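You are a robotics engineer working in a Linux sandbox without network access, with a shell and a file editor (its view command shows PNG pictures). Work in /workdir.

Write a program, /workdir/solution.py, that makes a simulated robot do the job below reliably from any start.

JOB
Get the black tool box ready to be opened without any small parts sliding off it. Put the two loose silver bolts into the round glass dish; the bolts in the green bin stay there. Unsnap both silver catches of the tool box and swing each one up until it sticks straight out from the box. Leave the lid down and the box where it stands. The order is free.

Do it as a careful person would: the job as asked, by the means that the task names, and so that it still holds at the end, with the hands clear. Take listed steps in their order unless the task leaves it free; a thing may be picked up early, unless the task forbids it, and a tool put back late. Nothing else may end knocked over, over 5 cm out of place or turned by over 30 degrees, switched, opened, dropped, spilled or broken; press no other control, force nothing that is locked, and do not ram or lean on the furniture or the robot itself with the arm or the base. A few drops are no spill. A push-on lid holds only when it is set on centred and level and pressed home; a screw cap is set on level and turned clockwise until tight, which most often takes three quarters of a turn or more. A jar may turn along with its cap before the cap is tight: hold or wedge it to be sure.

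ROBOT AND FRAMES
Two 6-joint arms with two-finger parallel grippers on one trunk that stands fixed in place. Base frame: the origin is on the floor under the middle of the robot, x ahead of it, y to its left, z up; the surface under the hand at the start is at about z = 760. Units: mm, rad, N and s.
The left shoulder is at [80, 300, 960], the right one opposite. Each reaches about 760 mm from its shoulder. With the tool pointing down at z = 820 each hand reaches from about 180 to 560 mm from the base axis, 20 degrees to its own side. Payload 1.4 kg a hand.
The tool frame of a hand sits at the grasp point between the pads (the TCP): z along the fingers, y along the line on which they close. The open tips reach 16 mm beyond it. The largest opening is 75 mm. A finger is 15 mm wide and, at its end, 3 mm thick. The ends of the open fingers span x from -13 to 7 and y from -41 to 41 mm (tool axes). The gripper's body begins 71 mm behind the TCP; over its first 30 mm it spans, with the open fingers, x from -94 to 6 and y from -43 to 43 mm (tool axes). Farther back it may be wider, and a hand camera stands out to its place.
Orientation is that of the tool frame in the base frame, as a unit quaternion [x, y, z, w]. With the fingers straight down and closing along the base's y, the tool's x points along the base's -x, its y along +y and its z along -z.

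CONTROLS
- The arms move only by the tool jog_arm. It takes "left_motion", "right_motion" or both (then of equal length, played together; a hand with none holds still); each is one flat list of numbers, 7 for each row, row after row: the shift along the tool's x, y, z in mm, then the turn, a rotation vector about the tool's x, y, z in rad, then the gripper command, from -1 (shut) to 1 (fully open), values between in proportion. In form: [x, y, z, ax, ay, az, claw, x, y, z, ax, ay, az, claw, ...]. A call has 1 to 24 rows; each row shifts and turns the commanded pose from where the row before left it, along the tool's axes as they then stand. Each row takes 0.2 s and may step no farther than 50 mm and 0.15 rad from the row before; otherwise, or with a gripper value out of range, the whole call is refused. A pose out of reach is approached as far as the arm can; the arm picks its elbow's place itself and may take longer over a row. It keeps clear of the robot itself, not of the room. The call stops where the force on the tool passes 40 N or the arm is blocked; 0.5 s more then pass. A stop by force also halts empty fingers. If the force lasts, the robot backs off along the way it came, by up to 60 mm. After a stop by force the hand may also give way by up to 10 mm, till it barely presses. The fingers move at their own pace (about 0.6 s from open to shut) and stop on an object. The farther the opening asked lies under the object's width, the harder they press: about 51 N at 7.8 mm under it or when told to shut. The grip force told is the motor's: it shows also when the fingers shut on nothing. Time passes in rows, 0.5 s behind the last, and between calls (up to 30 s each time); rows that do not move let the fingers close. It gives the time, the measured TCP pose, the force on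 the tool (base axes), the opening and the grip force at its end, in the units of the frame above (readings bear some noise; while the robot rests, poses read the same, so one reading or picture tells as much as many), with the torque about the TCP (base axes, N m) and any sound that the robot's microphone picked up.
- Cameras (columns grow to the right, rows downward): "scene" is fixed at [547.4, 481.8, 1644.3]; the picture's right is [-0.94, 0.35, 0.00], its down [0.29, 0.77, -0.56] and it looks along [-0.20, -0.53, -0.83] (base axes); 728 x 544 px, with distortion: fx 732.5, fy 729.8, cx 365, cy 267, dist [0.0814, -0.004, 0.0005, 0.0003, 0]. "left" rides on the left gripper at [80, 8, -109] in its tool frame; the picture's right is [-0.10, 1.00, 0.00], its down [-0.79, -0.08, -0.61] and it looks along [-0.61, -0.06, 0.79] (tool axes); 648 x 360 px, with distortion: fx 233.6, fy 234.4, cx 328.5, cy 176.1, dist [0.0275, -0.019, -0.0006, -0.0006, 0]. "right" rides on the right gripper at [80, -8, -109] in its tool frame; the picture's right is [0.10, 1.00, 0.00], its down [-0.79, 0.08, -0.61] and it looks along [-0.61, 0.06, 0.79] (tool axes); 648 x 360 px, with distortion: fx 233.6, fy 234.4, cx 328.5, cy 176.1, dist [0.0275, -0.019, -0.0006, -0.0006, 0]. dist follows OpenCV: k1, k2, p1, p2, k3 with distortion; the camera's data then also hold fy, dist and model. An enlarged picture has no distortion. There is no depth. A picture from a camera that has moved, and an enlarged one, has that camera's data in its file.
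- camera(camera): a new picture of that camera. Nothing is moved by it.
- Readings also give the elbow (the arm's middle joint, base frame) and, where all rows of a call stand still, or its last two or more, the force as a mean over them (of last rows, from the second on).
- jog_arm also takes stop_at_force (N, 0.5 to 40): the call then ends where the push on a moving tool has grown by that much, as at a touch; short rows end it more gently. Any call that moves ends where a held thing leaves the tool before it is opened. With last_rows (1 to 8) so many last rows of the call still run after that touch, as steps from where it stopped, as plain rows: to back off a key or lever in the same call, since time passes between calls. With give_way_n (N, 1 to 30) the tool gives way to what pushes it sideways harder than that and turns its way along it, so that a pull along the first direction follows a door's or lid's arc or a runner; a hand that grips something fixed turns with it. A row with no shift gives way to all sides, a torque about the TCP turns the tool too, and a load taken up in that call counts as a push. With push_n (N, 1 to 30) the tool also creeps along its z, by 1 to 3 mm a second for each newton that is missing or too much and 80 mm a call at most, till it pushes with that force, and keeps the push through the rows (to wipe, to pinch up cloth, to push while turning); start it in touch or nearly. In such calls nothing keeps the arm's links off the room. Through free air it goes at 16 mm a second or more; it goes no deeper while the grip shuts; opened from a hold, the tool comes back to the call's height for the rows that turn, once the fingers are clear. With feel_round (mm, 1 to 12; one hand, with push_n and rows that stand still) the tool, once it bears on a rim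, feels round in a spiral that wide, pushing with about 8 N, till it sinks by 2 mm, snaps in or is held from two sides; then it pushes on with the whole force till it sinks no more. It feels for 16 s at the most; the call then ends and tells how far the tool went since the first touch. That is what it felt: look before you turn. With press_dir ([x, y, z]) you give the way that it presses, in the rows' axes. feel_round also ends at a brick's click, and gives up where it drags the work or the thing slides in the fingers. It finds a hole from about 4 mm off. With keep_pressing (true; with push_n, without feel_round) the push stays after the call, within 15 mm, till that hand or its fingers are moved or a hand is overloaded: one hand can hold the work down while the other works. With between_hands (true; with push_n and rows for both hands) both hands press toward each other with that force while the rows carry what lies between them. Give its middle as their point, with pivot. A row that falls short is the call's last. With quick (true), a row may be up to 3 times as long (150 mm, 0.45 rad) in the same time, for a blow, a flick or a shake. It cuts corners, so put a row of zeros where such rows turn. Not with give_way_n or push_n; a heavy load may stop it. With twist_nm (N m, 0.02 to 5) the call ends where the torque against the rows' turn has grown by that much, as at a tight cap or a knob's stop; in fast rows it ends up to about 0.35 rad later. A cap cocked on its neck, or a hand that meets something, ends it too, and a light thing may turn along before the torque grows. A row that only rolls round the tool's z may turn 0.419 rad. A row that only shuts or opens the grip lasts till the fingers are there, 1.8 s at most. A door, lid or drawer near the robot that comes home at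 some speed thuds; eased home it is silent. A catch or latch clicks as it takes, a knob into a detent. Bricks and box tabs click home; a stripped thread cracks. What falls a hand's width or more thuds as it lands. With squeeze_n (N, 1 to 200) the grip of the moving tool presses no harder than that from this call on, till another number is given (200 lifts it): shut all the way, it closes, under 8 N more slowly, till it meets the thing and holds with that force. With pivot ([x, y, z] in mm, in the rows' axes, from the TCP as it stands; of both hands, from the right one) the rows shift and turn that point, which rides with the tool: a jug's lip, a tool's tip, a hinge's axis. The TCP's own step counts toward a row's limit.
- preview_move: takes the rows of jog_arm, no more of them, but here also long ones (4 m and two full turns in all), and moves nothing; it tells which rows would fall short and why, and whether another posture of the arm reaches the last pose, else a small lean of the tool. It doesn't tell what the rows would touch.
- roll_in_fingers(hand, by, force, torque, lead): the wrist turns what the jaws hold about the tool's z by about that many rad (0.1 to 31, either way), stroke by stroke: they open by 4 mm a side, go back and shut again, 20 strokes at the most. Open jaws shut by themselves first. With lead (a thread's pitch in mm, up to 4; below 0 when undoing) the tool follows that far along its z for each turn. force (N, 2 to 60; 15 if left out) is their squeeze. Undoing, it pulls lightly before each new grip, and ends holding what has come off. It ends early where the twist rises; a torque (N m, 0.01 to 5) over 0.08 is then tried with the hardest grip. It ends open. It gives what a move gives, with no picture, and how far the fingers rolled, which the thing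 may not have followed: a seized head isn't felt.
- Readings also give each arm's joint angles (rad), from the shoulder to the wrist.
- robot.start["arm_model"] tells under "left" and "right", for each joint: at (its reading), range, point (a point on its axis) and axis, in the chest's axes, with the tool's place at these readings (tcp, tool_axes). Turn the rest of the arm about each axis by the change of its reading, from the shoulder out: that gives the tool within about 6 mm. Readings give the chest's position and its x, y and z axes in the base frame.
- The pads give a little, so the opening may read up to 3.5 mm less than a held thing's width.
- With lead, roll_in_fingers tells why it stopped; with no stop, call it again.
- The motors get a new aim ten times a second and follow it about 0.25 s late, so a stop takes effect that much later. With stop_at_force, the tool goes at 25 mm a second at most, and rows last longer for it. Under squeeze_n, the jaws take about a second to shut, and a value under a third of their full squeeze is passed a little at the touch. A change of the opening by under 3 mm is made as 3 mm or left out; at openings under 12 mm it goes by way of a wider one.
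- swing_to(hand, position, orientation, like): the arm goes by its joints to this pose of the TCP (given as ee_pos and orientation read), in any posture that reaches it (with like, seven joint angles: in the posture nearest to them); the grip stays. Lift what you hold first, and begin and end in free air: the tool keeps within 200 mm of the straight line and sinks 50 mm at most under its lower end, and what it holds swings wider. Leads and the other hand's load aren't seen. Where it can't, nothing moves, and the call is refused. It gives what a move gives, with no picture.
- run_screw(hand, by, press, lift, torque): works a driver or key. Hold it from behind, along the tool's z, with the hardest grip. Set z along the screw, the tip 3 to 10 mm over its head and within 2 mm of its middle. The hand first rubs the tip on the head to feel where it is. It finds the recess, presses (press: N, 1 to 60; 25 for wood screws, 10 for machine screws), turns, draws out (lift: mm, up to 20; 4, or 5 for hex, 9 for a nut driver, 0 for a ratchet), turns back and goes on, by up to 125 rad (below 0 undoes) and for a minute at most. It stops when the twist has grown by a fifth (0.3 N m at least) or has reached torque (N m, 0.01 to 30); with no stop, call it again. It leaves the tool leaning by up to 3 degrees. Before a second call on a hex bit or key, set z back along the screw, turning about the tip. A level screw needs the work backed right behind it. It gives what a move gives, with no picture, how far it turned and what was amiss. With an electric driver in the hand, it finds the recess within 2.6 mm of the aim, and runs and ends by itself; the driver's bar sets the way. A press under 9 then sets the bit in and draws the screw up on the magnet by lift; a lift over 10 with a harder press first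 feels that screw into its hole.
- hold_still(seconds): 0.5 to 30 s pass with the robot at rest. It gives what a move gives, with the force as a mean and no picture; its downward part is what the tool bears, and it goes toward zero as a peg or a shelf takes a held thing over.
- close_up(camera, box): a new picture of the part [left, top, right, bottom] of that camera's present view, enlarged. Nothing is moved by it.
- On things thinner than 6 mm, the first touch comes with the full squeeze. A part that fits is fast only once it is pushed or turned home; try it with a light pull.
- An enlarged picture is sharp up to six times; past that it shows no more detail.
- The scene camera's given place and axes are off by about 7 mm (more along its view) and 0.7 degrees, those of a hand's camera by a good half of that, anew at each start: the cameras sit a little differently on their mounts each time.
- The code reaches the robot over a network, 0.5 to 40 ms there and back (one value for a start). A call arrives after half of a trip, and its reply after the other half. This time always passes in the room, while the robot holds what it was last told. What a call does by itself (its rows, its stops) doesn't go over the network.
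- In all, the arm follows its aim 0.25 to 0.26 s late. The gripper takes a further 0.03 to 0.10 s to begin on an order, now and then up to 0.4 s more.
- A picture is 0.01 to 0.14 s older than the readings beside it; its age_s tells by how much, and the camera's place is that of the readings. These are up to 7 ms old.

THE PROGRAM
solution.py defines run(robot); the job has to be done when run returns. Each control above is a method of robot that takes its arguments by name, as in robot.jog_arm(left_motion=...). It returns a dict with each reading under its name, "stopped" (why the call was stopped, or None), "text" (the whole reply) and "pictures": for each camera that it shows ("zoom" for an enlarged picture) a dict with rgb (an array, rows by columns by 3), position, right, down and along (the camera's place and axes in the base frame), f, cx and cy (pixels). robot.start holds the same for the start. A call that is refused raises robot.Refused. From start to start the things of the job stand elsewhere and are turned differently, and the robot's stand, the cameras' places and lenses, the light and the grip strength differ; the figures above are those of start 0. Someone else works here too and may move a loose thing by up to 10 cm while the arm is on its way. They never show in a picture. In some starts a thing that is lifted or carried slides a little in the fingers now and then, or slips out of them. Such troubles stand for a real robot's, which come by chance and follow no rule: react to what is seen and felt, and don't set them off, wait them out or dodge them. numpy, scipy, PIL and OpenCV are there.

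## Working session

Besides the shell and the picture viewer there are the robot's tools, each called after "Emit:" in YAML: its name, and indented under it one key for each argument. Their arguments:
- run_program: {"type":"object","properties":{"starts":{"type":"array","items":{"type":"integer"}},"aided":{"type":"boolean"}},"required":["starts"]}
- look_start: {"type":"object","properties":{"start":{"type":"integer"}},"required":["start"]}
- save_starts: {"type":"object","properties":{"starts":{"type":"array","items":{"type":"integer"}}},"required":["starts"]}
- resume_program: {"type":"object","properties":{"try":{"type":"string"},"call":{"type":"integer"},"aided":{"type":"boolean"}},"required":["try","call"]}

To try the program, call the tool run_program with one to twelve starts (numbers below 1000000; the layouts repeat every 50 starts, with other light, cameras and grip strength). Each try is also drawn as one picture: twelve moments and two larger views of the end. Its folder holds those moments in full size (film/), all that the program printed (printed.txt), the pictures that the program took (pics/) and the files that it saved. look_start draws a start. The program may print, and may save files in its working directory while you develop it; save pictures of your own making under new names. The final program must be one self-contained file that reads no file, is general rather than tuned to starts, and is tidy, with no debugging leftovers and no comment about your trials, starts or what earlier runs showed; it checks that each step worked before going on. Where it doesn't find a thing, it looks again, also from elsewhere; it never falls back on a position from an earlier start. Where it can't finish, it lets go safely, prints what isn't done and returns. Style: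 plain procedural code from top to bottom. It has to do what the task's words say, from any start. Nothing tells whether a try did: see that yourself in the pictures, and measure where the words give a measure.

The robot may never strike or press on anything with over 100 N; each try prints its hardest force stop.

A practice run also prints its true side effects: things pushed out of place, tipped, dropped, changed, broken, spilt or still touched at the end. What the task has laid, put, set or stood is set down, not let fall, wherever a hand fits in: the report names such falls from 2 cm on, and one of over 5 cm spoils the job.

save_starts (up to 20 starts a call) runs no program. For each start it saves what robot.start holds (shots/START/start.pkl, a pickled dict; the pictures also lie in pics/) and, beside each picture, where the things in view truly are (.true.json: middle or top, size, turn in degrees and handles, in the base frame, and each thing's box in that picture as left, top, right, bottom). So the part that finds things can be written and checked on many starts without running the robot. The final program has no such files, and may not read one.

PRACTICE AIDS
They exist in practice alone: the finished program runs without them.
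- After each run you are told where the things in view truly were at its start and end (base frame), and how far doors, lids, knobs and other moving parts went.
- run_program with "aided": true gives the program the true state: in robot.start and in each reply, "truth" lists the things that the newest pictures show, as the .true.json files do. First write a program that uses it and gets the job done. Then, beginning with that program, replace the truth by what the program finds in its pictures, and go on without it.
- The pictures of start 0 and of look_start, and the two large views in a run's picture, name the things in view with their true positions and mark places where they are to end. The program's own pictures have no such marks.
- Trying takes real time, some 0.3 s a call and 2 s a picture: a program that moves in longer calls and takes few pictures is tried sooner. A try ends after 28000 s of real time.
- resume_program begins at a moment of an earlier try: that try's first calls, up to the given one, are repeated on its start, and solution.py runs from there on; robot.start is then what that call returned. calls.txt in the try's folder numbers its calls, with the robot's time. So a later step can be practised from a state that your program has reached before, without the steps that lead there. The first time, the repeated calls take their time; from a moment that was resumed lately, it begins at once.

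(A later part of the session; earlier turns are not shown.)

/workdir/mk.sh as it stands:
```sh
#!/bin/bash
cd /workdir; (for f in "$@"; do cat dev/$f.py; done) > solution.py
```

```bash
cd /workdir; cat dev/task.py dev/spy.py dev/dbg.py
```

```text
# ---------------------------------------------------------------- looking around
def move_to(job, arm, pose):
    """Travel to a pose, opening the hand on the way unless it holds a bolt."""
    return travel(job, arm, *pose, None if arm["load"] else 75)


def go_home(job, arm):
    """Take the hand to a place clear of everything, from where it overlooks the table beside the box."""
    pose = into_box(arm["x"], np.array([300, 330 * outward(arm), 1030]), facing(0, 26))
    return move_to(job, arm, pose) or move_to(job, arm, pose)


def look_from(job, arm, target, radius, distance, heading, tilt):
    """A view of a disc around a target from about this distance, heading and tilt; None if there is none."""
    pose = plan_view(job, arm, np.array(target, float), radius, distance, heading, tilt)
    return look(job, arm) if pose and move_to(job, arm, pose) else None


def calibrate(job, arm):
    """Learn the errors of an arm's readings from looking at the box in quite different postures."""
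    if arm["calibrated"]:
        return
    side, placed = outward(arm), 0
    root, target = into_box(arm["x"], arm["root"], np.eye(3))[0], np.array([-40, 50 * side])
    for out, height, swing, tilt, roll in ((380, 150, -8, 60, 0), (390, 300, 15, 44, -25), (420, 320, -5, 42, 30),
                                           (330, 260, 5, 48, 0), (350, 330, 20, 38, 0)):
        pos = np.r_[root[:2], height] + turn(2, np.radians(bearing_of(arm, target) + swing * side))[:, 0] * out
        axes = facing(np.degrees(np.arctan2(*(target - pos[:2])[::-1])), tilt, roll * side)
        if placed < 3 and clearance(job, arm, pos, axes, 75) > 30 and move_to(job, arm, (pos, axes)):
            placed += look(job, arm)["placed"]
    if placed < 2:
        raise Stuck("the %s hand's camera does not recognise the tool box" % arm["name"])
    arm["calibrated"] = True


def around(point, reach):
    return point[0] - reach, point[1] - reach, point[0] + reach, point[1] + reach


def spot_dish(job, view, area):
    """Note where a view shows the dish, with the bolts in it going along; False if it does not show it."""
    centre, sure = find_dish(view, area)
    if sure < 0.45:
        return False
    for bolt in job["laid"]:
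        bolt["pos"] = bolt["pos"] + centre - job["dish"]
    job["dish"] = centre
    return True


def locate_dish(job, arm):
    """Look over the table beside the box from one place after another until the dish shows."""
    go_home(job, arm)
    if spot_dish(job, look(job, arm), TABLE_AREA):
        return
    for spot in TABLE_SPOTS:
        view = look_from(job, arm, spot, 90, 330, bearing_of(arm, spot), 12)
        if view and spot_dish(job, view, around(spot, 150)):
            return
    raise Stuck("the glass dish is not to be seen")


def from_dish_centre(job, bolt):
    return np.linalg.norm((bolt["pos"] - job["dish"])[:2])


def check_dish(job, arm, expected):
    """Note the bolts that lie in the dish, looking from several sides until it shows the expected number."""
    job["laid"] = []
    for swing, tilt in ((0, 15), (-35, 20), (35, 20), (0, 35)):
        view = look_from(job, arm, job["dish"], DISH_RADIUS, 230, bearing_of(arm, job["dish"]) + swing, tilt)
        if not view:
            continue
        if not spot_dish(job, view, around(job["dish"], 120)):
            locate_dish(job, arm)
            continue
        dish = job["dish"]
        zoom = look_closer(job, arm, view, dish, DISH_RADIUS)
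        found = [bolt for bolt in find_bolts(zoom, around(dish, DISH_RADIUS), dish[2] + DISH_FLOOR, 3)
                 if bolt["score"] > 0.7 and bolt["colour"] < 0.6 and from_dish_centre(job, bolt) < DISH_RADIUS - 15]
        job["laid"] = max(job["laid"], found[:2], key=len)
        if len(job["laid"]) >= expected:
            return


def search_bolt(job, arm):
    """A loose bolt on the lid or the table, sought with the hand's camera outward from where one was let go."""
    for spot in sorted(np.array(LID_SPOTS + TABLE_SPOTS), key=lambda spot: np.linalg.norm((spot - job["let go"])[:2])):
        view = look_from(job, arm, spot, 70, 260, bearing_of(arm, spot), 35 if spot[2] else 15)
        if view:
            zoom = look_closer(job, arm, view, spot, 100)
            for bolt in find_bolts(zoom, around(spot, 100), spot[2], 3):
                if bolt["score"] > 0.72 and bolt["colour"] < 0.6 and from_dish_centre(job, bolt) > DISH_RADIUS:
                    return [bolt]
    return []


def find_loose_bolts(job, arm):
    """The bolts that the scene camera shows on the lid, or else one that is missing from the dish."""
    go_home(job, arm)
    view = look_at_lid(job)
    found = [bolt for bolt in find_bolts(view, LID_AREA, LID_Z, 4) if bolt["score"] > 0.68] if view else []
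    if found:
        return found[:2]
    check_dish(job, arm, 2)
    return search_bolt(job, arm) if len(job["laid"]) < 2 else []


# ---------------------------------------------------------------- the bolts
def choose_move(job):
    """The easiest pinch of a bolt, or else a way to slide one clear; the left hand serves only in need."""
    best = {"cost": 250}
    for name, plan, extra in (("right", plan_pinch, 0), ("right", plan_rake, 5), ("left", plan_pinch, 10),
                              ("left", plan_rake, 15)):
        if best["cost"] > extra:
            for move in [plan(job, job[name], bolt) for bolt in job["bolts"]]:
                if move["cost"] + extra < best["cost"]:
                    best = dict(move, cost=move["cost"] + extra)
    if "arm" not in best:
        raise Stuck("a bolt lies out of reach")
    return best


def hover_over(job, move):
    """Bring the fingers over the bolt and correct its place by the hand's camera; False if it has gone."""
    arm, bolt = move["arm"], move["bolt"]
    if not travel(job, arm, plan_hover(job, move), move["axes"], move["opening"]):
        job["misses"].append((bolt["pos"], move["axes"]))
        return False
    shift, fit = refit_bolt(look(job, arm), bolt)
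    if fit > 0.4:
        for thing in (bolt, move):
            thing["pos"] = thing["pos"] + shift * [1, 1, 0]
        return True
    # A bolt that was doubted here before and then found here again is only hard to see from this side.
    job["doubts"].append(bolt["pos"])
    return sum(np.linalg.norm(place - bolt["pos"]) < 5 for place in job["doubts"]) > 1


def close_in(job, arm, pos, axes, height):
    """Bring the tool to a height above a place and exactly over it."""
    near = above(arm, pos, axes, height)
    glide(job, arm, near, axes, 10)
    trim(job, arm, near, axes, height_weight=0.1)


def rake_bolt(job, rake):
    """Rest the back of a finger on the bolt and slide the bolt along under it."""
    arm, pos, axes = rake["arm"], rake["pos"], rake["axes"]
    job["misses"].append((rake["bolt"]["pos"], axes))
    job["bolts"] = [bolt for bolt in job["bolts"] if bolt is not rake["bolt"]]
    close_in(job, arm, pos, axes, 16)
    if glide(job, arm, pos - 13 * UP, axes, 5):
        glide(job, arm, pos - 13 * UP + rake["drag"], axes, 6)
    glide(job, arm, above(arm, hand_pose(job, arm)[0], axes, 45), axes, 12)
    job["bolts"].append(dict(rake["bolt"], pos=rake["bolt"]["pos"] + rake["drag"]))


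def holds_bolt(job, arm):
    """Whether a bolt is between the shut fingers; where it has gone, the place is noted."""
    if arm["load"] and not (arm["opening"] == 0 and 4.5 < opening_of(job, arm) < 23):
        arm["load"], job["let go"] = [], hand_pose(job, arm)[0]
    return bool(arm["load"])


def take_bolt(job, pinch):
    """Set the fingertips down beside the bolt, shut them along the surface and lift; True if it is held."""
    arm, bolt, axes, opening = (pinch[key] for key in ("arm", "bolt", "axes", "opening"))
    wide, narrow, shut = (pinch_pose(bolt, axes, pinch["along"], pinch["aside"], width) for width in (opening, 14, 10))
    close_in(job, arm, wide, axes, 16)
    if glide(job, arm, wide - 11 * UP, axes, 5):
        glide(job, arm, narrow - 11 * UP, axes, 5, (opening, 14))
        glide(job, arm, shut - 11 * UP, axes, 5)
        set_opening(job, arm, 0)
    arm["load"] = bolt_spheres(*held_place(bolt, shut, axes, pinch["along"]))
    if not holds_bolt(job, arm):
        set_opening(job, arm, opening)
    job["bolts"] = [other for other in job["bolts"] if other is not bolt]
    glide(job, arm, plan_lift(job, arm, shut, axes), axes, 12)
    if holds_bolt(job, arm):
        return True
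    job["bolts"].append(bolt)
    job["misses"].append((bolt["pos"], axes))
    return False


def set_down(job, arm, pos, axes):
    """Lower the held bolt onto the surface, let go and rise."""
    close_in(job, arm, pos, axes, 27)
    glide(job, arm, pos - 5 * UP, axes, 5)
    set_opening(job, arm, RELEASE_OPENING)
    arm["load"], job["let go"] = [], pos
    glide(job, arm, above(arm, pos, axes, 55), axes, 12)


def lay_in_dish(job, arm):
    """Lay the held bolt in the dish, aiming by a look from just above it."""
    for _ in range(5):
        planned = job["dish"]
        pos, axes = plan_release(job, arm, planned + DISH_FLOOR * UP, 0 if job["laid"] else 11)
        # A tilted hand stays a little short of the dish, so that its camera shows all of it.
        short = 100 * max(0, -axes[2, 0] - 0.3) * axes[:, 0] * [1, 1, 0]
        arrived = travel(job, arm, above(arm, pos + short, axes, 50), axes)
        if not holds_bolt(job, arm):
            return
        if not spot_dish(job, look(job, arm), around(planned, 130)):
            locate_dish(job, arm)
        elif arrived and np.linalg.norm(job["dish"] - planned) < 20:
            set_down(job, arm, pos + job["dish"] - planned, axes)
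            return
    raise Stuck("the hand does not get over the dish")


def lay_on_lid(job, arm):
    """Lay the held bolt on the front of the lid, where both hands reach it."""
    pos, axes = plan_release(job, arm, np.array([-55, -20, LID_Z]), 0)
    if travel(job, arm, above(arm, pos, axes, 50), axes) and holds_bolt(job, arm):
        look(job, arm)
        set_down(job, arm, pos, axes)


def move_bolts(job, arm):
    """Get the two loose bolts into the dish."""
    calibrate(job, arm)
    locate_dish(job, arm)
    for _ in range(16):
        job["bolts"] = find_loose_bolts(job, arm) if len(job["laid"]) < 2 else []
        if not job["bolts"]:
            break
        move = choose_move(job)
        if not move["arm"]["calibrated"]:
            calibrate(job, move["arm"])
        elif hover_over(job, move):
            if "drag" in move:
                rake_bolt(job, move)
            elif take_bolt(job, move):
                if move["arm"] is arm:
                    lay_in_dish(job, arm)
                    check_dish(job, arm, len(job["laid"]) + 1)
                else:
                    lay_on_lid(job, move["arm"])
        go_home(job, move["arm"])
    if len(job["laid"]) < 2:
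        raise Stuck("the dish holds %d of the two bolts" % len(job["laid"]))


# ---------------------------------------------------------------- the catches
def measure_catch(job, arm):
    """Note the angle of the catch on an arm's side, looking from other places if the first is not clear."""
    side, best = arm["name"], (0.0, 0.0)
    for swing, tilt in ((25, 42), (40, 35), (10, 48)):
        view = look_from(job, arm, catch_point(side, 45, np.array([0, 0, -25])), 10, 250, -swing * outward(arm), tilt)
        if view:
            best = max(best, find_catch_angle(view, side), key=lambda fit: fit[1])
        if best[1] > 0.55:
            break
    if best[1] < 0.35:
        raise Stuck("the %s catch is not to be seen" % side)
    job["catches"][side] = best[0]
    return best[0]


def swing_catch(job, arm, degrees):
    """Turn the hand, with the catch in it, about the catch's hinge."""
    hinge = catch_point(arm["name"], 0, np.zeros(3))
    pos, axes = pose_at(arm, arm["aim"] - arm["lead"])
    spins = turn(1, np.radians(np.linspace(0, degrees, 2 + int(abs(degrees) / 3.5))[1:]))
    path, reached = solve(arm, hinge + spins @ (pos - hinge), spins @ axes)
    if reached[0]:
        play(job, arm, path[np.logical_and.accumulate(reached)] + arm["lead"])


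def work_catch(job, arm, angle, shy):
    """Take the catch by its sides and swing it up as far as the hand can in one go; False if the grip missed."""
    side, snapped = arm["name"], angle < 12
    tilts = np.arange(72 if snapped else 80, 55, -2)
    axes = facing(0, tilts)
    if snapped:
        pos = np.array([-106.8 - 0.5 * shy, CATCH_Y[side], 77.5 - shy]) - 16 * axes[..., 2]
    else:
        pos = catch_point(side, angle, np.array([-9.5, 0, -50])) - 6 * axes[..., 2]
    k = (solve(arm, pos, axes)[1] & solve(arm, pos - 55 * axes[..., 2], axes)[1]).argmax()
    pos, axes, tilt = pos[k], axes[k], tilts[k]
    if not travel(job, arm, pos - 55 * axes[:, 2], axes, 54):
        return False
    look(job, arm)
    for back in (25, 0):
        glide(job, arm, pos - back * axes[:, 2], axes, 8)
        trim(job, arm, pos - back * axes[:, 2], axes)
    set_opening(job, arm, 0)
    gripped = 25 < opening_of(job, arm) < 34
    if gripped:
        degrees = 35 if snapped else min(90 - angle, tilt - 15)
        swing_catch(job, arm, degrees)
        job["catches"][side] = angle + degrees
    set_opening(job, arm, 54)
    pos, axes = hand_pose(job, arm)
    glide(job, arm, pos - 50 * axes[:, 2] - [15, 0, 0], axes, 12)
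    return gripped


def open_catch(job, arm):
    """Unsnap the catch on an arm's side and swing it up until it sticks straight out."""
    calibrate(job, arm)
    missed = 0
    for _ in range(7):
        angle = measure_catch(job, arm)
        if abs(angle - 90) < 6:
            return
        missed += not work_catch(job, arm, angle, (0, 3, -3)[missed % 3])
    raise Stuck("the %s catch does not stick straight out" % arm["name"])


# ---------------------------------------------------------------- the job
def clear_hand(job, arm):
    """Lay down what a hand may still hold and take it away."""
    if holds_bolt(job, arm):
        lay_on_lid(job, arm)
    if not go_home(job, arm):
        print("Not done: the %s hand could not be drawn back" % arm["name"])


def run(robot):
    job = start_job(robot)
    for step, name in ((move_bolts, "right"), (open_catch, "right"), (open_catch, "left")):
        try:
            step(job, job[name])
        except Stuck as trouble:
            print("Not done:", trouble)
        clear_hand(job, job[name])
LOG=[]; MOV=[]; NOTES=[]; STACK=[]; JOB={}
def note(*a):
    NOTES.append('%5.1f '%(JOB['job']['reading']['t'] if JOB else 0)+' '.join(str(np.round(x,1)) if isinstance(x,(np.ndarray,float)) else str(x) for x in a))
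def wrap(name,after=None):
    f=globals()[name]
    def g(*a,**k):
        STACK.append(name)
        try: r=f(*a,**k)
        finally: STACK.pop()
        if after: after(r,*a,**k)
        return r
    globals()[name]=g
def after_play(r,job,arm,path,*a,**k):
    MOV.append(dict(h=arm['name'],path=path,q=joints(job,arm),ok=r,t=job['reading']['t'],f=job['reading'][arm['name']+'_force'],op=opening_of(job,arm),tag='/'.join(STACK),pose=hand_pose(job,arm)))
    if not r: note('STOP','/'.join(STACK),job['reading']['stopped'],[k for k in job['reading'] if 'reach' in k],hand_pose(job,arm)[0])
    snd={k:v for k,v in job['reading'].items() if ('sound' in k or 'heard' in k) and v}
    if snd and 'swing_catch' not in STACK: note('SOUND','/'.join(STACK),snd)
def fb(B): return ' '.join('[%.0f %.0f y%.0f c%.2f s%.2f]'%(*b['pos'][:2],np.degrees(b['yaw'])%360,b['colour'],b['score']) for b in B)
def after_look(v,job,arm):
    LOG[-1].update(x=arm['x'].copy(),cov=arm['cov'].copy(),fit=v['fit'],placed=v['placed'],load=list(arm['load']))
    if not v['placed'] and ('calibrate' in STACK or 'hover_over' in STACK or 'work_catch' in STACK or 'measure_catch' in STACK): note('look unplaced',STACK[-1],v['fit'])
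def say_move(job,P):
    arm,b,axes=P['arm'],P['bolt'],P['axes']
    if 'drag' not in P: return 'pinch '+say_pinch(job,arm,b,P)
    return 'RAKE %s c%.1f t%.0f op%.0f gap%.0f to %s'%(arm['name'][0],P['cost'],np.degrees(np.arccos(-axes[2,2])),P['opening'],clearance(job,arm,P['pos'],axes,P['opening'],[b],True),(b['pos']+P['drag'])[:2].round())
def after_down(r,job,arm,pos,axes):
    m=[m for m in MOV if m['tag'].endswith('set_down')][-3]; note('down',m['pose'][0]-pos,'tilt %.0f'%np.degrees(np.arccos(-axes[2,2])),'op %.1f'%m['op'])
def after_work(r,job,arm,*a):
    note('work',r,[round(m['op'],1) for m in MOV[-4:]])
wrap('play',after_play); wrap('start_job',lambda job,r:JOB.update(job=job)); wrap('look',after_look)
wrap('look_closer',lambda v,job,arm,*a:LOG[-1].update(x=arm['x'].copy())); wrap('look_at_lid',lambda v,job:(LOG[-1].update(x=job['scene']['x'].copy()),v or note('SCENE unplaced')))
wrap('find_bolts',lambda r,v,area,h,l:(LOG[-1].update(area=area,height=h,found=[dict(b) for b in r]),note('bolts',STACK[-1],'#%d'%(len(LOG)-1),fb(r))))
wrap('refit_bolt',lambda r,v,b:(LOG[-1].update(found=[dict(b,pos=b['pos']+r[0],score=r[1])],prior=dict(b)),note('refit #%d'%(len(LOG)-1),r[0],'%.2f'%r[1])))
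wrap('find_dish',lambda r,v,area:(LOG[-1].update(dish=r),note('dish',STACK[-2],'#%d'%(len(LOG)-1),r[0],'%.2f'%r[1])))
wrap('find_catch_angle',lambda r,v,side:(LOG[-1].update(catch=r,side=side),note('catch',side,'#%d'%(len(LOG)-1),'%.1f %.2f'%r)))
wrap('choose_move',lambda P,job:note(say_move(job,P)))
wrap('take_bolt',lambda r,job,P:note('take',r,opening_of(job,P['arm'])))
wrap('hover_over',lambda r,job,P:r or note('hover False'))
wrap('set_down',after_down); wrap('work_catch',after_work)
wrap('travel',lambda r,*a,**k:r or note('travel False','/'.join(STACK)))
wrap('plan_view',lambda r,*a,**k:r or note('no view','/'.join(STACK)))
for n in('calibrate','spot_dish','locate_dish','check_dish','search_bolt','find_loose_bolts','lay_in_dish','measure_catch','swing_catch','trim','lay_on_lid','go_home','rake_bolt','close_in'): wrap(n)
class Spy:
    def __init__(s,r): s.r=r; s.start=r.start; s.Refused=r.Refused
    def __getattr__(s,n):
        f=getattr(s.r,n)
        if n not in('camera','close_up'): return f
        def g(**k):
            r=f(**k); job=JOB['job']; p=dict(r['pictures'][k['camera'] if n=='camera' else 'zoom'])
            LOG.append(dict(cam=k['camera'],tag='/'.join(STACK),pic=p,truth=r.get('truth'),zoom=n!='camera',read={k:v for k,v in job['reading'].items() if k not in('pictures','text','truth')}))
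            return r
        return g
_run=run
def run(robot):
    try: _run(Spy(robot))
    finally:
        pickle.dump(dict(start=robot.start,log=LOG,mov=MOV),open('log.pkl','wb')); open('notes.txt','w').write('\n'.join(NOTES)+'\n')
import pickle,sys,json,os,time,glob
sys.path.insert(0,'/workdir')
np.set_printoptions(precision=2,suppress=True,linewidth=200)
from mont import mont
def disp(view): return np.ascontiguousarray(np.clip(view['image'],0,255).astype(np.uint8)[...,::-1])
def dots(view,X,pose=None,sc=1.5,im=None,col=(0,255,0)):
    if im is None:
        im=disp(view); im[view['clear']==0]//=2
        im=cv2.resize(im,None,fx=sc,fy=sc,interpolation=cv2.INTER_CUBIC)
    for u in project(view,X[:,:3],pose): cv2.circle(im,tuple(int(v) for v in np.round((u+.5)*sc-.5)),1,col,-1)
    return im
def box_truth(T):
    return np.r_[np.array([t for t in T if t['name']=='tool box'][0]['centre'][:2])+[4.5,0],760]
def mkarm(h): return dict(root=np.array([60,-300 if h=='right' else 300,960.]),name=h)
def readq(r,h):
    q=np.array(r[h+'_joint angles'])[JOINTS]
    return q if h=='right' else q*[-1,1,1,1,-1,-1]+[0,0,0,0,np.pi,0]
def true_bolts(T,org):
    return [dict(pos=np.array(t['centre'])-org,yaw=np.radians(t['yaw']),floor=LID_Z if t['centre'][2]>900 else 0.) for t in T if t['name']=='bolt']
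def bolt_err(b,TB):
    t=min(TB,key=lambda t:np.linalg.norm(t['pos']-b['pos'])); d=b['pos']-t['pos']; a=bolt_axis(t)
    return '%.2f f%.2f (%.0f,%.0f,%.0f)'%(b['score'],b.get('flip',0),d@a,np.cross(a,d)[2],(np.degrees(b['yaw']-t['yaw'])+180)%360-180)
def say_pinch(job,arm,b,P):
    axes=P['axes']; slope=np.degrees(np.arcsin(abs(axes[2,1]))); skew=np.degrees(np.arcsin(abs(unit(axes[:,1]*[1,1,0])@bolt_axis(b))))
    p=pinch_pose(b,axes,P['along'],P['aside'],P['opening']); q,ok=solve(arm,p,axes,0)
    room=bolt_distance(place_points(p,axes,hand_spheres(arm,P['opening'])[0]),b).min()
    return '%s c%.1f t%.0f sl%.0f sk%.0f s%.0f a%.0f op%.0f J5 %.0f J6 %.0f gap%.0f/%.0f'%(arm['name'][0],P['cost'],np.degrees(np.arccos(-axes[2,2])),slope,skew,P['along'],P['aside'],P['opening'],np.degrees(q[4])-90,np.degrees(q[5]),clearance(job,arm,p,axes,P['opening'],[b],True),room)
def draw_bolt(view,b,im,sc,col=(0,255,0)):
    E,S=bolt_model((view['pose'][0]-b['pos'])@bolt_turn(b['yaw']))
    return dots(view,b['pos']+E[:,:3]@bolt_turn(b['yaw']).T,sc=sc,im=im,col=col)
def crop_at(view,im,p,sc,r=90):
    u=((project(view,p[None])[0]+.5)*sc).astype(int); im=cv2.copyMakeBorder(im,r,r,r,r,cv2.BORDER_CONSTANT); u=np.clip(u,0,np.array(im.shape[1::-1])-2*r)
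    return im[u[1]:u[1]+2*r,u[0]:u[0]+2*r].copy()
LID_AREA=(-115,-215,115,215)
def bolts_on_lid(v,limit=4): return find_bolts(v,LID_AREA,LID_Z,limit)
def replay(path):
    job,D=load(path); org=box_truth(D['start']['truth']); V=[]
    for l in D['log']:
        job['reading']=l['read']
        if l['cam']=='scene':
            v=make_view(l['pic']); est=job['scene']
        else:
            est=job[l['cam']]; v=hand_view(job,est,l['pic']); est['cov']=est['cov']+np.diag(np.r_[.3,.3,0,0,[.0015]*6,[0]*6]**2)
        v['ok']=register(v,est,box_edges(camera_pose(v,est['x'])[0],HANDS)); v['pose']=camera_pose(v,est['x'])
        v.update(tag=l['tag'],cam=l['cam'],path=path,TB=true_bolts(l['truth'],org),dish=next(((np.array(t['centre'])-org)*[1,1,0] for t in l['truth'] if t['name']=='glass dish'),None))
        V.append(v)
    return V
def logged(path):
    job,D=load(path); org=box_truth(D['start']['truth']) if 'truth' in D['start'] else None; V=[]
    for i,l in enumerate(D['log']):
        job['reading']=l['read']
        if l['cam']=='scene': v=make_view(l['pic'])
        else: job[l['cam']]['x']=l['x']; v=hand_view(job,job[l['cam']],l['pic'])
        v['pose']=camera_pose(v,l['x']); v.update({k:l[k] for k in l if k not in('pic',)}); v.update(i=i,path=path,org=org)
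        if l['truth']: v['TB']=true_bolts(l['truth'],org)
        V.append(v)
    return V
def show(v,sc=1.0):
    im=dots(v,box_edges(v['pose'][0],[]),sc=sc)
    dots(v,np.vstack(sum((cuboid_edges(p,v['pose'][0],8) for p in HANDLE),[])),sc=sc,im=im,col=(255,200,0))
    for b in v.get('found',[]): draw_bolt(v,b,im,sc,(0,0,255) if b['score']<.6 else (255,0,255))
    if 'catch' in v: dots(v,np.vstack(catch_edges(v['side'],v['catch'][0])),sc=sc,im=im,col=(0,0,255))
    if 'dish' in v:
        for u in dish_outline(v,v['dish'][0][None],0)[0]: cv2.circle(im,tuple(int(a) for a in (u+.5)*sc),1,(255,0,0),-1)
    cv2.putText(im,'%s #%d %s'%(v['path'][9:],v['i'],v['tag']),(5,16),0,.5,(0,255,255),1)
    return im
```

```bash
cd /workdir; ./mk.sh kin geo reg mot see find plan task dbg spy; python3 -c "import solution"; cp -r dev /tmp/dev_bak4
```

```text
(no output)
```

Emit:
run_program:
  starts: [1003,2153,1522,1626,1734,1824,1919,2000,2132,2237,2305,2402]
  aided: true

```text
start 1003: the program ran to its end; ended at 621 s after 292 calls; force stops 0; side effects: none; picture: runs/025_start1003/film.png
truly, at the start (base frame, mm): bolt middle [736.0, -3.0, 945.0], turned -58.0 degrees; glass dish middle [688.0, -425.0, 772.0], turned 51.0 degrees; bolt middle [612.0, 12.0, 945.0], turned -96.0 degrees; right tool box catch middle [569.0, -112.0, 870.0], turned to -0.0 degrees (shut 0.0, open 100.0); left tool box catch middle [569.0, 112.0, 870.0], turned to -0.0 degrees (shut 0.0, open 100.0); tool box lid middle [679.0, 0.0, 925.0], turned to -0.0 degrees (shut 0.0, open 105.0); tool box middle [675.0, 0.0, 820.0], turned -90.0 degrees
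truly, at the end (base frame, mm): bolt middle [733.0, 0.0, 945.0], turned -59.0 degrees; glass dish middle [688.0, -425.0, 772.0], turned 51.0 degrees; bolt middle [688.0, -438.0, 769.0], turned -170.0 degrees; right tool box catch middle [548.0, -111.0, 905.0], turned to 88.1 degrees (shut 0.0, open 100.0); left tool box catch middle [549.0, 113.0, 906.0], turned to 90.9 degrees (shut 0.0, open 100.0)
truly, parts that move: right tool box catch turns from 0 (shut) to 100 (open) degrees: -0 at the start, -0 to 88.4 on the way, 88.1 at the end; left tool box catch turns from 0 (shut) to 100 (open) degrees: -0 at the start, -0 to 90.9 on the way, 90.9 at the end; tool box lid turns from 0 (shut) to 105 (open) degrees: -0 at the start, -0 to -0 on the way, -0 at the end; lamp shade turns from 0 (shut) to 40 (open) degrees: 0 at the start, 0 to 0 on the way, 0 at the end
Not done: the dish holds 1 of the two bolts

start 2153: the program ran to its end; ended at 649 s after 303 calls; force stops 0; side effects: none; picture: runs/025_start2153/film.png
truly, at the start (base frame, mm): bolt middle [736.0, -3.0, 945.0], turned -58.0 degrees; glass dish middle [688.0, -425.0, 772.0], turned 51.0 degrees; bolt middle [612.0, 12.0, 945.0], turned -96.0 degrees; right tool box catch middle [569.0, -112.0, 870.0], turned to -0.0 degrees (shut 0.0, open 100.0); left tool box catch middle [569.0, 112.0, 870.0], turned to -0.0 degrees (shut 0.0, open 100.0); debug probe middle [778.0, -354.0, 764.0], turned -90.0 degrees; tool box lid middle [679.0, 0.0, 925.0], turned to -0.0 degrees (shut 0.0, open 105.0); tool box middle [675.0, 0.0, 820.0], turned -90.0 degrees
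truly, at the end (base frame, mm): bolt middle [736.0, -3.0, 945.0], turned -57.0 degrees; glass dish middle [688.0, -425.0, 772.0], turned 51.0 degrees; bolt middle [695.0, -425.0, 770.0], turned 146.0 degrees; right tool box catch middle [549.0, -111.0, 905.0], turned to 89.3 degrees (shut 0.0, open 100.0); left tool box catch middle [549.0, 113.0, 906.0], turned to 89.8 degrees (shut 0.0, open 100.0)
truly, parts that move: right tool box catch turns from 0 (shut) to 100 (open) degrees: -0 at the start, -0 to 89.6 on the way, 89.3 at the end; left tool box catch turns from 0 (shut) to 100 (open) degrees: -0 at the start, -0 to 89.8 on the way, 89.8 at the end; tool box lid turns from 0 (shut) to 105 (open) degrees: -0 at the start, -0 to -0 on the way, -0 at the end; lamp shade turns from 0 (shut) to 40 (open) degrees: 0 at the start, 0 to 0 on the way, 0 at the end; tweezer leg turns from 0 (shut) to 4 (open) degrees: 0 at the start, 0 to 0 on the way, 0 at the end
Not done: the dish holds 1 of the two bolts

start 1522: the program ran to its end; ended at 260 s after 176 calls; force stops 0; side effects: none; picture: runs/025_start1522/film.png
truly, at the start (base frame, mm): bolt middle [757.0, 13.0, 945.0], turned 31.0 degrees; glass dish middle [592.0, -250.0, 772.0], turned 36.0 degrees; bolt middle [620.0, -71.0, 945.0], turned 62.0 degrees; right tool box catch middle [569.0, -12.0, 870.0], turned to -0.0 degrees (shut 0.0, open 100.0); left tool box catch middle [569.0, 212.0, 870.0], turned to -0.0 degrees (shut 0.0, open 100.0); tool box lid middle [679.0, 100.0, 925.0], turned to -0.0 degrees (shut 0.0, open 105.0); tool box middle [675.0, 100.0, 820.0], turned -90.0 degrees; debug probe middle [778.0, -254.0, 764.0], turned -90.0 degrees
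truly, at the end (base frame, mm): bolt middle [597.0, -242.0, 773.0], turned -7.0 degrees; glass dish middle [592.0, -250.0, 772.0], turned 36.0 degrees; bolt middle [599.0, -259.0, 773.0], turned 1.0 degrees; right tool box catch middle [549.0, -13.0, 906.0], turned to 91.2 degrees (shut 0.0, open 100.0); left tool box catch middle [548.0, 211.0, 906.0], turned to 90.4 degrees (shut 0.0, open 100.0); tool box lid middle [678.0, 100.0, 925.0], turned to -0.0 degrees (shut 0.0, open 105.0)
truly, parts that move: right tool box catch turns from 0 (shut) to 100 (open) degrees: -0 at the start, -0 to 91.5 on the way, 91.2 at the end; left tool box catch turns from 0 (shut) to 100 (open) degrees: -0 at the start, -0 to 90.4 on the way, 90.4 at the end; tool box lid turns from 0 (shut) to 105 (open) degrees: -0 at the start, -0 to -0 on the way, -0 at the end; lamp shade turns from 0 (shut) to 40 (open) degrees: 0 at the start, 0 to 0 on the way, 0 at the end; tweezer leg turns from 0 (shut) to 4 (open) degrees: 0 at the start, 0 to 0 on the way, 0 at the end

start 1626: the program ran to its end; ended at 271 s after 177 calls; force stops 0; side effects: none; picture: runs/025_start1626/film.png
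truly, at the start (base frame, mm): bolt middle [739.0, -22.0, 945.0], turned 131.0 degrees; glass dish middle [559.0, -239.0, 772.0], turned 159.0 degrees; bolt middle [610.0, 23.0, 945.0], turned -151.0 degrees; right tool box catch middle [569.0, -12.0, 870.0], turned to -0.0 degrees (shut 0.0, open 100.0); left tool box catch middle [569.0, 212.0, 870.0], turned to -0.0 degrees (shut 0.0, open 100.0); tool box lid middle [679.0, 100.0, 925.0], turned to -0.0 degrees (shut 0.0, open 105.0); tool box middle [675.0, 100.0, 820.0], turned -90.0 degrees; debug probe middle [778.0, -254.0, 764.0], turned -90.0 degrees
truly, at the end (base frame, mm): bolt middle [558.0, -248.0, 773.0], turned 142.0 degrees; glass dish middle [559.0, -239.0, 772.0], turned 159.0 degrees; bolt middle [559.0, -227.0, 773.0], turned 151.0 degrees; right tool box catch middle [548.0, -13.0, 905.0], turned to 89.3 degrees (shut 0.0, open 100.0); left tool box catch middle [548.0, 211.0, 906.0], turned to 90.5 degrees (shut 0.0, open 100.0)
truly, parts that move: right tool box catch turns from 0 (shut) to 100 (open) degrees: -0 at the start, -0 to 90.1 on the way, 89.3 at the end; left tool box catch turns from 0 (shut) to 100 (open) degrees: -0 at the start, -0 to 90.5 on the way, 90.5 at the end; tool box lid turns from 0 (shut) to 105 (open) degrees: -0 at the start, -0 to -0 on the way, -0 at the end; lamp shade turns from 0 (shut) to 40 (open) degrees: 0 at the start, 0 to 0 on the way, 0 at the end; tweezer leg turns from 0 (shut) to 4 (open) degrees: 0 at the start, 0 to 0 on the way, 0 at the end

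start 1734: the program ran to its end; ended at 310 s after 212 calls; force stops 0; side effects: none; picture: runs/025_start1734/film.png
truly, at the start (base frame, mm): bolt middle [730.0, -31.0, 945.0], turned -9.0 degrees; glass dish middle [576.0, -279.0, 772.0], turned -35.0 degrees; bolt middle [660.0, -92.0, 945.0], turned -68.0 degrees; right tool box catch middle [569.0, -62.0, 870.0], turned to -0.0 degrees (shut 0.0, open 100.0); left tool box catch middle [569.0, 162.0, 870.0], turned to -0.0 degrees (shut 0.0, open 100.0); tool box lid middle [679.0, 50.0, 925.0], turned to -0.0 degrees (shut 0.0, open 105.0); tool box middle [675.0, 50.0, 820.0], turned -90.0 degrees; debug probe middle [778.0, -304.0, 764.0], turned -90.0 degrees
truly, at the end (base frame, mm): bolt middle [585.0, -268.0, 773.0], turned -22.0 degrees; glass dish middle [576.0, -279.0, 772.0], turned -35.0 degrees; bolt middle [581.0, -290.0, 772.0], turned -15.0 degrees; right tool box catch middle [549.0, -62.0, 905.0], turned to 89.3 degrees (shut 0.0, open 100.0); left tool box catch middle [549.0, 162.0, 906.0], turned to 90.7 degrees (shut 0.0, open 100.0)
truly, parts that move: right tool box catch turns from 0 (shut) to 100 (open) degrees: -0 at the start, -0 to 89.5 on the way, 89.3 at the end; left tool box catch turns from 0 (shut) to 100 (open) degrees: -0 at the start, -0 to 90.7 on the way, 90.7 at the end; tool box lid turns from 0 (shut) to 105 (open) degrees: -0 at the start, -0 to -0 on the way, -0 at the end; lamp shade turns from 0 (shut) to 40 (open) degrees: 0 at the start, 0 to 0 on the way, 0 at the end; tweezer leg turns from 0 (shut) to 4 (open) degrees: 0 at the start, 0 to 0 on the way, 0 at the end

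start 1824: the program ran to its end; ended at 233 s after 153 calls; force stops 0; side effects: none; picture: runs/025_start1824/film.png
truly, at the start (base frame, mm): bolt middle [638.0, 67.0, 945.0], turned -51.0 degrees; glass dish middle [490.0, -286.0, 772.0], turned 146.0 degrees; bolt middle [522.0, 59.0, 945.0], turned -136.0 degrees; right tool box catch middle [469.0, -12.0, 870.0], turned to -0.0 degrees (shut 0.0, open 100.0); left tool box catch middle [469.0, 212.0, 870.0], turned to -0.0 degrees (shut 0.0, open 100.0); debug probe middle [678.0, -254.0, 764.0], turned -90.0 degrees; tool box lid middle [579.0, 100.0, 925.0], turned to -0.0 degrees (shut 0.0, open 105.0); tool box middle [575.0, 100.0, 820.0], turned -90.0 degrees; cream debug wire middle [736.0, -169.0, 782.0]; blue debug wire middle [739.0, -170.0, 780.0]; purple debug wire middle [742.0, -172.0, 778.0]; red power plug middle [780.0, -345.0, 764.0], turned -90.0 degrees; flux brush middle [669.0, -560.0, 766.0], turned -90.0 degrees; orange jumper wire middle [759.0, -99.0, 849.0]; pink jumper wire middle [779.0, -73.0, 859.0]; long white jumper wire middle [777.0, -68.0, 864.0]
truly, at the end (base frame, mm): bolt middle [498.0, -293.0, 772.0], turned -12.0 degrees; glass dish middle [490.0, -286.0, 772.0], turned 146.0 degrees; bolt middle [498.0, -276.0, 773.0], turned 165.0 degrees; right tool box catch middle [449.0, -12.0, 905.0], turned to 89.4 degrees (shut 0.0, open 100.0); left tool box catch middle [449.0, 212.0, 906.0], turned to 90.7 degrees (shut 0.0, open 100.0); tool box lid middle [579.0, 100.0, 925.0], turned to -0.0 degrees (shut 0.0, open 105.0); tool box middle [576.0, 100.0, 820.0], turned -90.0 degrees
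truly, parts that move: right tool box catch turns from 0 (shut) to 100 (open) degrees: -0 at the start, -0 to 89.8 on the way, 89.4 at the end; left tool box catch turns from 0 (shut) to 100 (open) degrees: -0 at the start, -0 to 90.7 on the way, 90.7 at the end; tool box lid turns from 0 (shut) to 105 (open) degrees: -0 at the start, -0 to -0 on the way, -0 at the end; lamp shade turns from 0 (shut) to 40 (open) degrees: 0 at the start, 0 to 0 on the way, 0 at the end; tweezer leg turns from 0 (shut) to 4 (open) degrees: 0 at the start, 0 to 0 on the way, 0 at the end

start 1919: the program ran to its end; ended at 251 s after 169 calls; force stops 0; side effects: none; picture: runs/025_start1919/film.png
truly, at the start (base frame, mm): bolt middle [698.0, 31.0, 945.0], turned 138.0 degrees; glass dish middle [630.0, -269.0, 772.0], turned -2.0 degrees; bolt middle [581.0, -9.0, 945.0], turned -66.0 degrees; right tool box catch middle [519.0, -12.0, 870.0], turned to -0.0 degrees (shut 0.0, open 100.0); left tool box catch middle [519.0, 212.0, 870.0], turned to -0.0 degrees (shut 0.0, open 100.0); tool box lid middle [629.0, 100.0, 925.0], turned to -0.0 degrees (shut 0.0, open 105.0); tool box middle [625.0, 100.0, 820.0], turned -90.0 degrees; debug probe middle [728.0, -254.0, 764.0], turned -90.0 degrees; cream debug wire middle [786.0, -169.0, 782.0]; green debug wire middle [790.0, -172.0, 785.0]; blue debug wire middle [789.0, -170.0, 780.0]; purple debug wire middle [792.0, -172.0, 778.0]; flux brush middle [719.0, -560.0, 766.0], turned -90.0 degrees; USB dock middle [818.0, 185.0, 775.0], turned -90.0 degrees
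truly, at the end (base frame, mm): bolt middle [640.0, -253.0, 773.0], turned 133.0 degrees; glass dish middle [630.0, -269.0, 772.0], turned -2.0 degrees; bolt middle [620.0, -269.0, 772.0], turned 113.0 degrees; right tool box catch middle [499.0, -11.0, 906.0], turned to 89.6 degrees (shut 0.0, open 100.0); left tool box catch middle [499.0, 213.0, 906.0], turned to 90.3 degrees (shut 0.0, open 100.0); tool box lid middle [629.0, 101.0, 925.0], turned to -0.0 degrees (shut 0.0, open 105.0); tool box middle [626.0, 101.0, 820.0], turned -90.0 degrees
truly, parts that move: right tool box catch turns from 0 (shut) to 100 (open) degrees: -0 at the start, -0 to 89.9 on the way, 89.6 at the end; left tool box catch turns from 0 (shut) to 100 (open) degrees: -0 at the start, -0 to 90.3 on the way, 90.3 at the end; tool box lid turns from 0 (shut) to 105 (open) degrees: -0 at the start, -0 to -0 on the way, -0 at the end; lamp shade turns from 0 (shut) to 40 (open) degrees: 0 at the start, 0 to 0 on the way, 0 at the end; tweezer leg turns from 0 (shut) to 4 (open) degrees: 0 at the start, 0 to 0 on the way, 0 at the end

start 2000: the program ran to its end; ended at 257 s after 161 calls; force stops 0; side effects: none; picture: runs/025_start2000/film.png
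truly, at the start (base frame, mm): bolt middle [552.0, -17.0, 945.0], turned 89.0 degrees; glass dish middle [486.0, -244.0, 772.0], turned 27.0 degrees; bolt middle [620.0, 53.0, 945.0], turned -141.0 degrees; right tool box catch middle [469.0, -12.0, 870.0], turned to -0.0 degrees (shut 0.0, open 100.0); left tool box catch middle [469.0, 212.0, 870.0], turned to -0.0 degrees (shut 0.0, open 100.0); debug probe middle [678.0, -254.0, 764.0], turned -90.0 degrees; tool box lid middle [579.0, 100.0, 925.0], turned to -0.0 degrees (shut 0.0, open 105.0); tool box middle [575.0, 100.0, 820.0], turned -90.0 degrees; cream debug wire middle [736.0, -169.0, 782.0]; green debug wire middle [740.0, -172.0, 785.0]; blue debug wire middle [739.0, -170.0, 780.0]; purple debug wire middle [742.0, -172.0, 778.0]; red power plug middle [780.0, -345.0, 764.0], turned -90.0 degrees; flux brush middle [669.0, -560.0, 766.0], turned -90.0 degrees; orange jumper wire middle [759.0, -99.0, 849.0]; pink jumper wire middle [779.0, -73.0, 859.0]
truly, at the end (base frame, mm): bolt middle [496.0, -249.0, 773.0], turned 50.0 degrees; glass dish middle [486.0, -244.0, 772.0], turned 27.0 degrees; bolt middle [484.0, -232.0, 773.0], turned -135.0 degrees; right tool box catch middle [449.0, -12.0, 906.0], turned to 89.9 degrees (shut 0.0, open 100.0); left tool box catch middle [448.0, 212.0, 906.0], turned to 89.9 degrees (shut 0.0, open 100.0); tool box lid middle [579.0, 100.0, 925.0], turned to -0.0 degrees (shut 0.0, open 105.0); tool box middle [575.0, 100.0, 820.0], turned -90.0 degrees
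truly, parts that move: right tool box catch turns from 0 (shut) to 100 (open) degrees: -0 at the start, -0 to 90.2 on the way, 89.9 at the end; left tool box catch turns from 0 (shut) to 100 (open) degrees: -0 at the start, -0 to 89.9 on the way, 89.9 at the end; tool box lid turns from 0 (shut) to 105 (open) degrees: -0 at the start, -0 to -0 on the way, -0 at the end; lamp shade turns from 0 (shut) to 40 (open) degrees: 0 at the start, 0 to 0 on the way, 0 at the end; tweezer leg turns from 0 (shut) to 4 (open) degrees: 0 at the start, 0 to 0 on the way, 0 at the end

start 2132: the program ran to its end; ended at 242 s after 157 calls; force stops 0; side effects: none; picture: runs/025_start2132/film.png
truly, at the start (base frame, mm): bolt middle [693.0, 18.0, 945.0], turned 46.0 degrees; glass dish middle [535.0, -218.0, 772.0], turned -40.0 degrees; bolt middle [577.0, 28.0, 945.0], turned 168.0 degrees; right tool box catch middle [519.0, -12.0, 870.0], turned to -0.0 degrees (shut 0.0, open 100.0); left tool box catch middle [519.0, 212.0, 870.0], turned to -0.0 degrees (shut 0.0, open 100.0); tool box lid middle [629.0, 100.0, 925.0], turned to -0.0 degrees (shut 0.0, open 105.0); tool box middle [625.0, 100.0, 820.0], turned -90.0 degrees; debug probe middle [728.0, -254.0, 764.0], turned -90.0 degrees; cream debug wire middle [786.0, -169.0, 782.0]; green debug wire middle [790.0, -172.0, 785.0]; blue debug wire middle [789.0, -170.0, 780.0]; purple debug wire middle [792.0, -172.0, 778.0]; flux brush middle [719.0, -560.0, 766.0], turned -90.0 degrees
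truly, at the end (base frame, mm): bolt middle [538.0, -230.0, 773.0], turned -30.0 degrees; glass dish middle [535.0, -219.0, 772.0], turned -40.0 degrees; bolt middle [545.0, -209.0, 773.0], turned 154.0 degrees; right tool box catch middle [498.0, -12.0, 904.0], turned to 86.7 degrees (shut 0.0, open 100.0); left tool box catch middle [498.0, 212.0, 906.0], turned to 91.1 degrees (shut 0.0, open 100.0); tool box lid middle [628.0, 100.0, 925.0], turned to -0.0 degrees (shut 0.0, open 105.0)
truly, parts that move: right tool box catch turns from 0 (shut) to 100 (open) degrees: -0 at the start, -0 to 87 on the way, 86.7 at the end; left tool box catch turns from 0 (shut) to 100 (open) degrees: -0 at the start, -0 to 91.1 on the way, 91.1 at the end; tool box lid turns from 0 (shut) to 105 (open) degrees: -0 at the start, -0 to -0 on the way, -0 at the end; lamp shade turns from 0 (shut) to 40 (open) degrees: 0 at the start, 0 to 0 on the way, 0 at the end; tweezer leg turns from 0 (shut) to 4 (open) degrees: 0 at the start, 0 to 0 on the way, 0 at the end

start 2237: the program ran to its end; ended at 274 s after 179 calls; force stops 0; side effects: none; picture: runs/025_start2237/film.png
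truly, at the start (base frame, mm): bolt middle [696.0, -32.0, 945.0], turned 171.0 degrees; glass dish middle [575.0, -397.0, 772.0], turned 18.0 degrees; bolt middle [583.0, -52.0, 945.0], turned -41.0 degrees; right tool box catch middle [519.0, -112.0, 870.0], turned to -0.0 degrees (shut 0.0, open 100.0); left tool box catch middle [519.0, 112.0, 870.0], turned to -0.0 degrees (shut 0.0, open 100.0); debug probe middle [728.0, -354.0, 764.0], turned -90.0 degrees; tool box lid middle [629.0, 0.0, 925.0], turned to -0.0 degrees (shut 0.0, open 105.0); tool box middle [625.0, 0.0, 820.0], turned -90.0 degrees; cream debug wire middle [786.0, -269.0, 782.0]; green debug wire middle [790.0, -272.0, 785.0]; blue debug wire middle [789.0, -270.0, 780.0]; purple debug wire middle [792.0, -272.0, 778.0]; orange jumper wire middle [809.0, -199.0, 849.0]
truly, at the end (base frame, mm): bolt middle [570.0, -408.0, 773.0], turned 161.0 degrees; glass dish middle [576.0, -397.0, 772.0], turned 18.0 degrees; bolt middle [586.0, -391.0, 773.0], turned -22.0 degrees; right tool box catch middle [499.0, -112.0, 906.0], turned to 91.2 degrees (shut 0.0, open 100.0); left tool box catch middle [499.0, 112.0, 906.0], turned to 90.3 degrees (shut 0.0, open 100.0)
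truly, parts that move: right tool box catch turns from 0 (shut) to 100 (open) degrees: -0 at the start, -0 to 91.5 on the way, 91.2 at the end; left tool box catch turns from 0 (shut) to 100 (open) degrees: -0 at the start, -0 to 90.3 on the way, 90.3 at the end; tool box lid turns from 0 (shut) to 105 (open) degrees: -0 at the start, -0 to -0 on the way, -0 at the end; lamp shade turns from 0 (shut) to 40 (open) degrees: 0 at the start, 0 to 0 on the way, 0 at the end

start 2305: the program ran to its end; ended at 213 s after 146 calls; force stops 0; side effects: none; picture: runs/025_start2305/film.png
truly, at the start (base frame, mm): bolt middle [738.0, -24.0, 945.0], turned -139.0 degrees; glass dish middle [625.0, -170.0, 772.0], turned -97.0 degrees; bolt middle [658.0, 0.0, 945.0], turned -66.0 degrees; right tool box catch middle [569.0, -12.0, 870.0], turned to -0.0 degrees (shut 0.0, open 100.0); left tool box catch middle [569.0, 212.0, 870.0], turned to -0.0 degrees (shut 0.0, open 100.0); tool box lid middle [679.0, 100.0, 925.0], turned to -0.0 degrees (shut 0.0, open 105.0); tool box middle [675.0, 100.0, 820.0], turned -90.0 degrees; debug probe middle [778.0, -254.0, 764.0], turned -90.0 degrees
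truly, at the end (base frame, mm): bolt middle [634.0, -173.0, 773.0], turned -165.0 degrees; glass dish middle [627.0, -166.0, 772.0], turned -99.0 degrees; bolt middle [627.0, -154.0, 772.0], turned -155.0 degrees; right tool box catch middle [548.0, -13.0, 904.0], turned to 86.3 degrees (shut 0.0, open 100.0); left tool box catch middle [548.0, 211.0, 906.0], turned to 90.7 degrees (shut 0.0, open 100.0); tool box lid middle [678.0, 100.0, 925.0], turned to -0.0 degrees (shut 0.0, open 105.0)
truly, parts that move: right tool box catch turns from 0 (shut) to 100 (open) degrees: -0 at the start, -0 to 86.6 on the way, 86.3 at the end; left tool box catch turns from 0 (shut) to 100 (open) degrees: -0 at the start, -0 to 90.7 on the way, 90.7 at the end; tool box lid turns from 0 (shut) to 105 (open) degrees: -0 at the start, -0 to -0 on the way, -0 at the end; lamp shade turns from 0 (shut) to 40 (open) degrees: 0 at the start, 0 to 0 on the way, 0 at the end

start 2402: the program ran to its end; ended at 210 s after 144 calls; force stops 0; side effects: none; picture: runs/025_start2402/film.png
truly, at the start (base frame, mm): bolt middle [601.0, -50.0, 945.0], turned 124.0 degrees; glass dish middle [569.0, -349.0, 772.0], turned -47.0 degrees; bolt middle [663.0, -53.0, 945.0], turned -122.0 degrees; right tool box catch middle [569.0, -62.0, 870.0], turned to -0.0 degrees (shut 0.0, open 100.0); left tool box catch middle [569.0, 162.0, 870.0], turned to -0.0 degrees (shut 0.0, open 100.0); tool box lid middle [679.0, 50.0, 925.0], turned to -0.0 degrees (shut 0.0, open 105.0); tool box middle [675.0, 50.0, 820.0], turned -90.0 degrees; debug probe middle [778.0, -304.0, 764.0], turned -90.0 degrees
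truly, at the end (base frame, mm): bolt middle [562.0, -354.0, 773.0], turned 120.0 degrees; glass dish middle [569.0, -349.0, 772.0], turned -47.0 degrees; bolt middle [580.0, -344.0, 771.0], turned 120.0 degrees; right tool box catch middle [548.0, -63.0, 906.0], turned to 89.5 degrees (shut 0.0, open 100.0); left tool box catch middle [548.0, 161.0, 906.0], turned to 90.8 degrees (shut 0.0, open 100.0)
truly, parts that move: right tool box catch turns from 0 (shut) to 100 (open) degrees: -0 at the start, -0 to 89.8 on the way, 89.5 at the end; left tool box catch turns from 0 (shut) to 100 (open) degrees: -0 at the start, -0 to 90.8 on the way, 90.8 at the end; tool box lid turns from 0 (shut) to 105 (open) degrees: -0 at the start, -0 to -0 on the way, -0 at the end; lamp shade turns from 0 (shut) to 40 (open) degrees: 0 at the start, 0 to 0 on the way, 0 at the end; tweezer leg turns from 0 (shut) to 4 (open) degrees: 0 at the start, 0 to 0 on the way, 0 at the end
```

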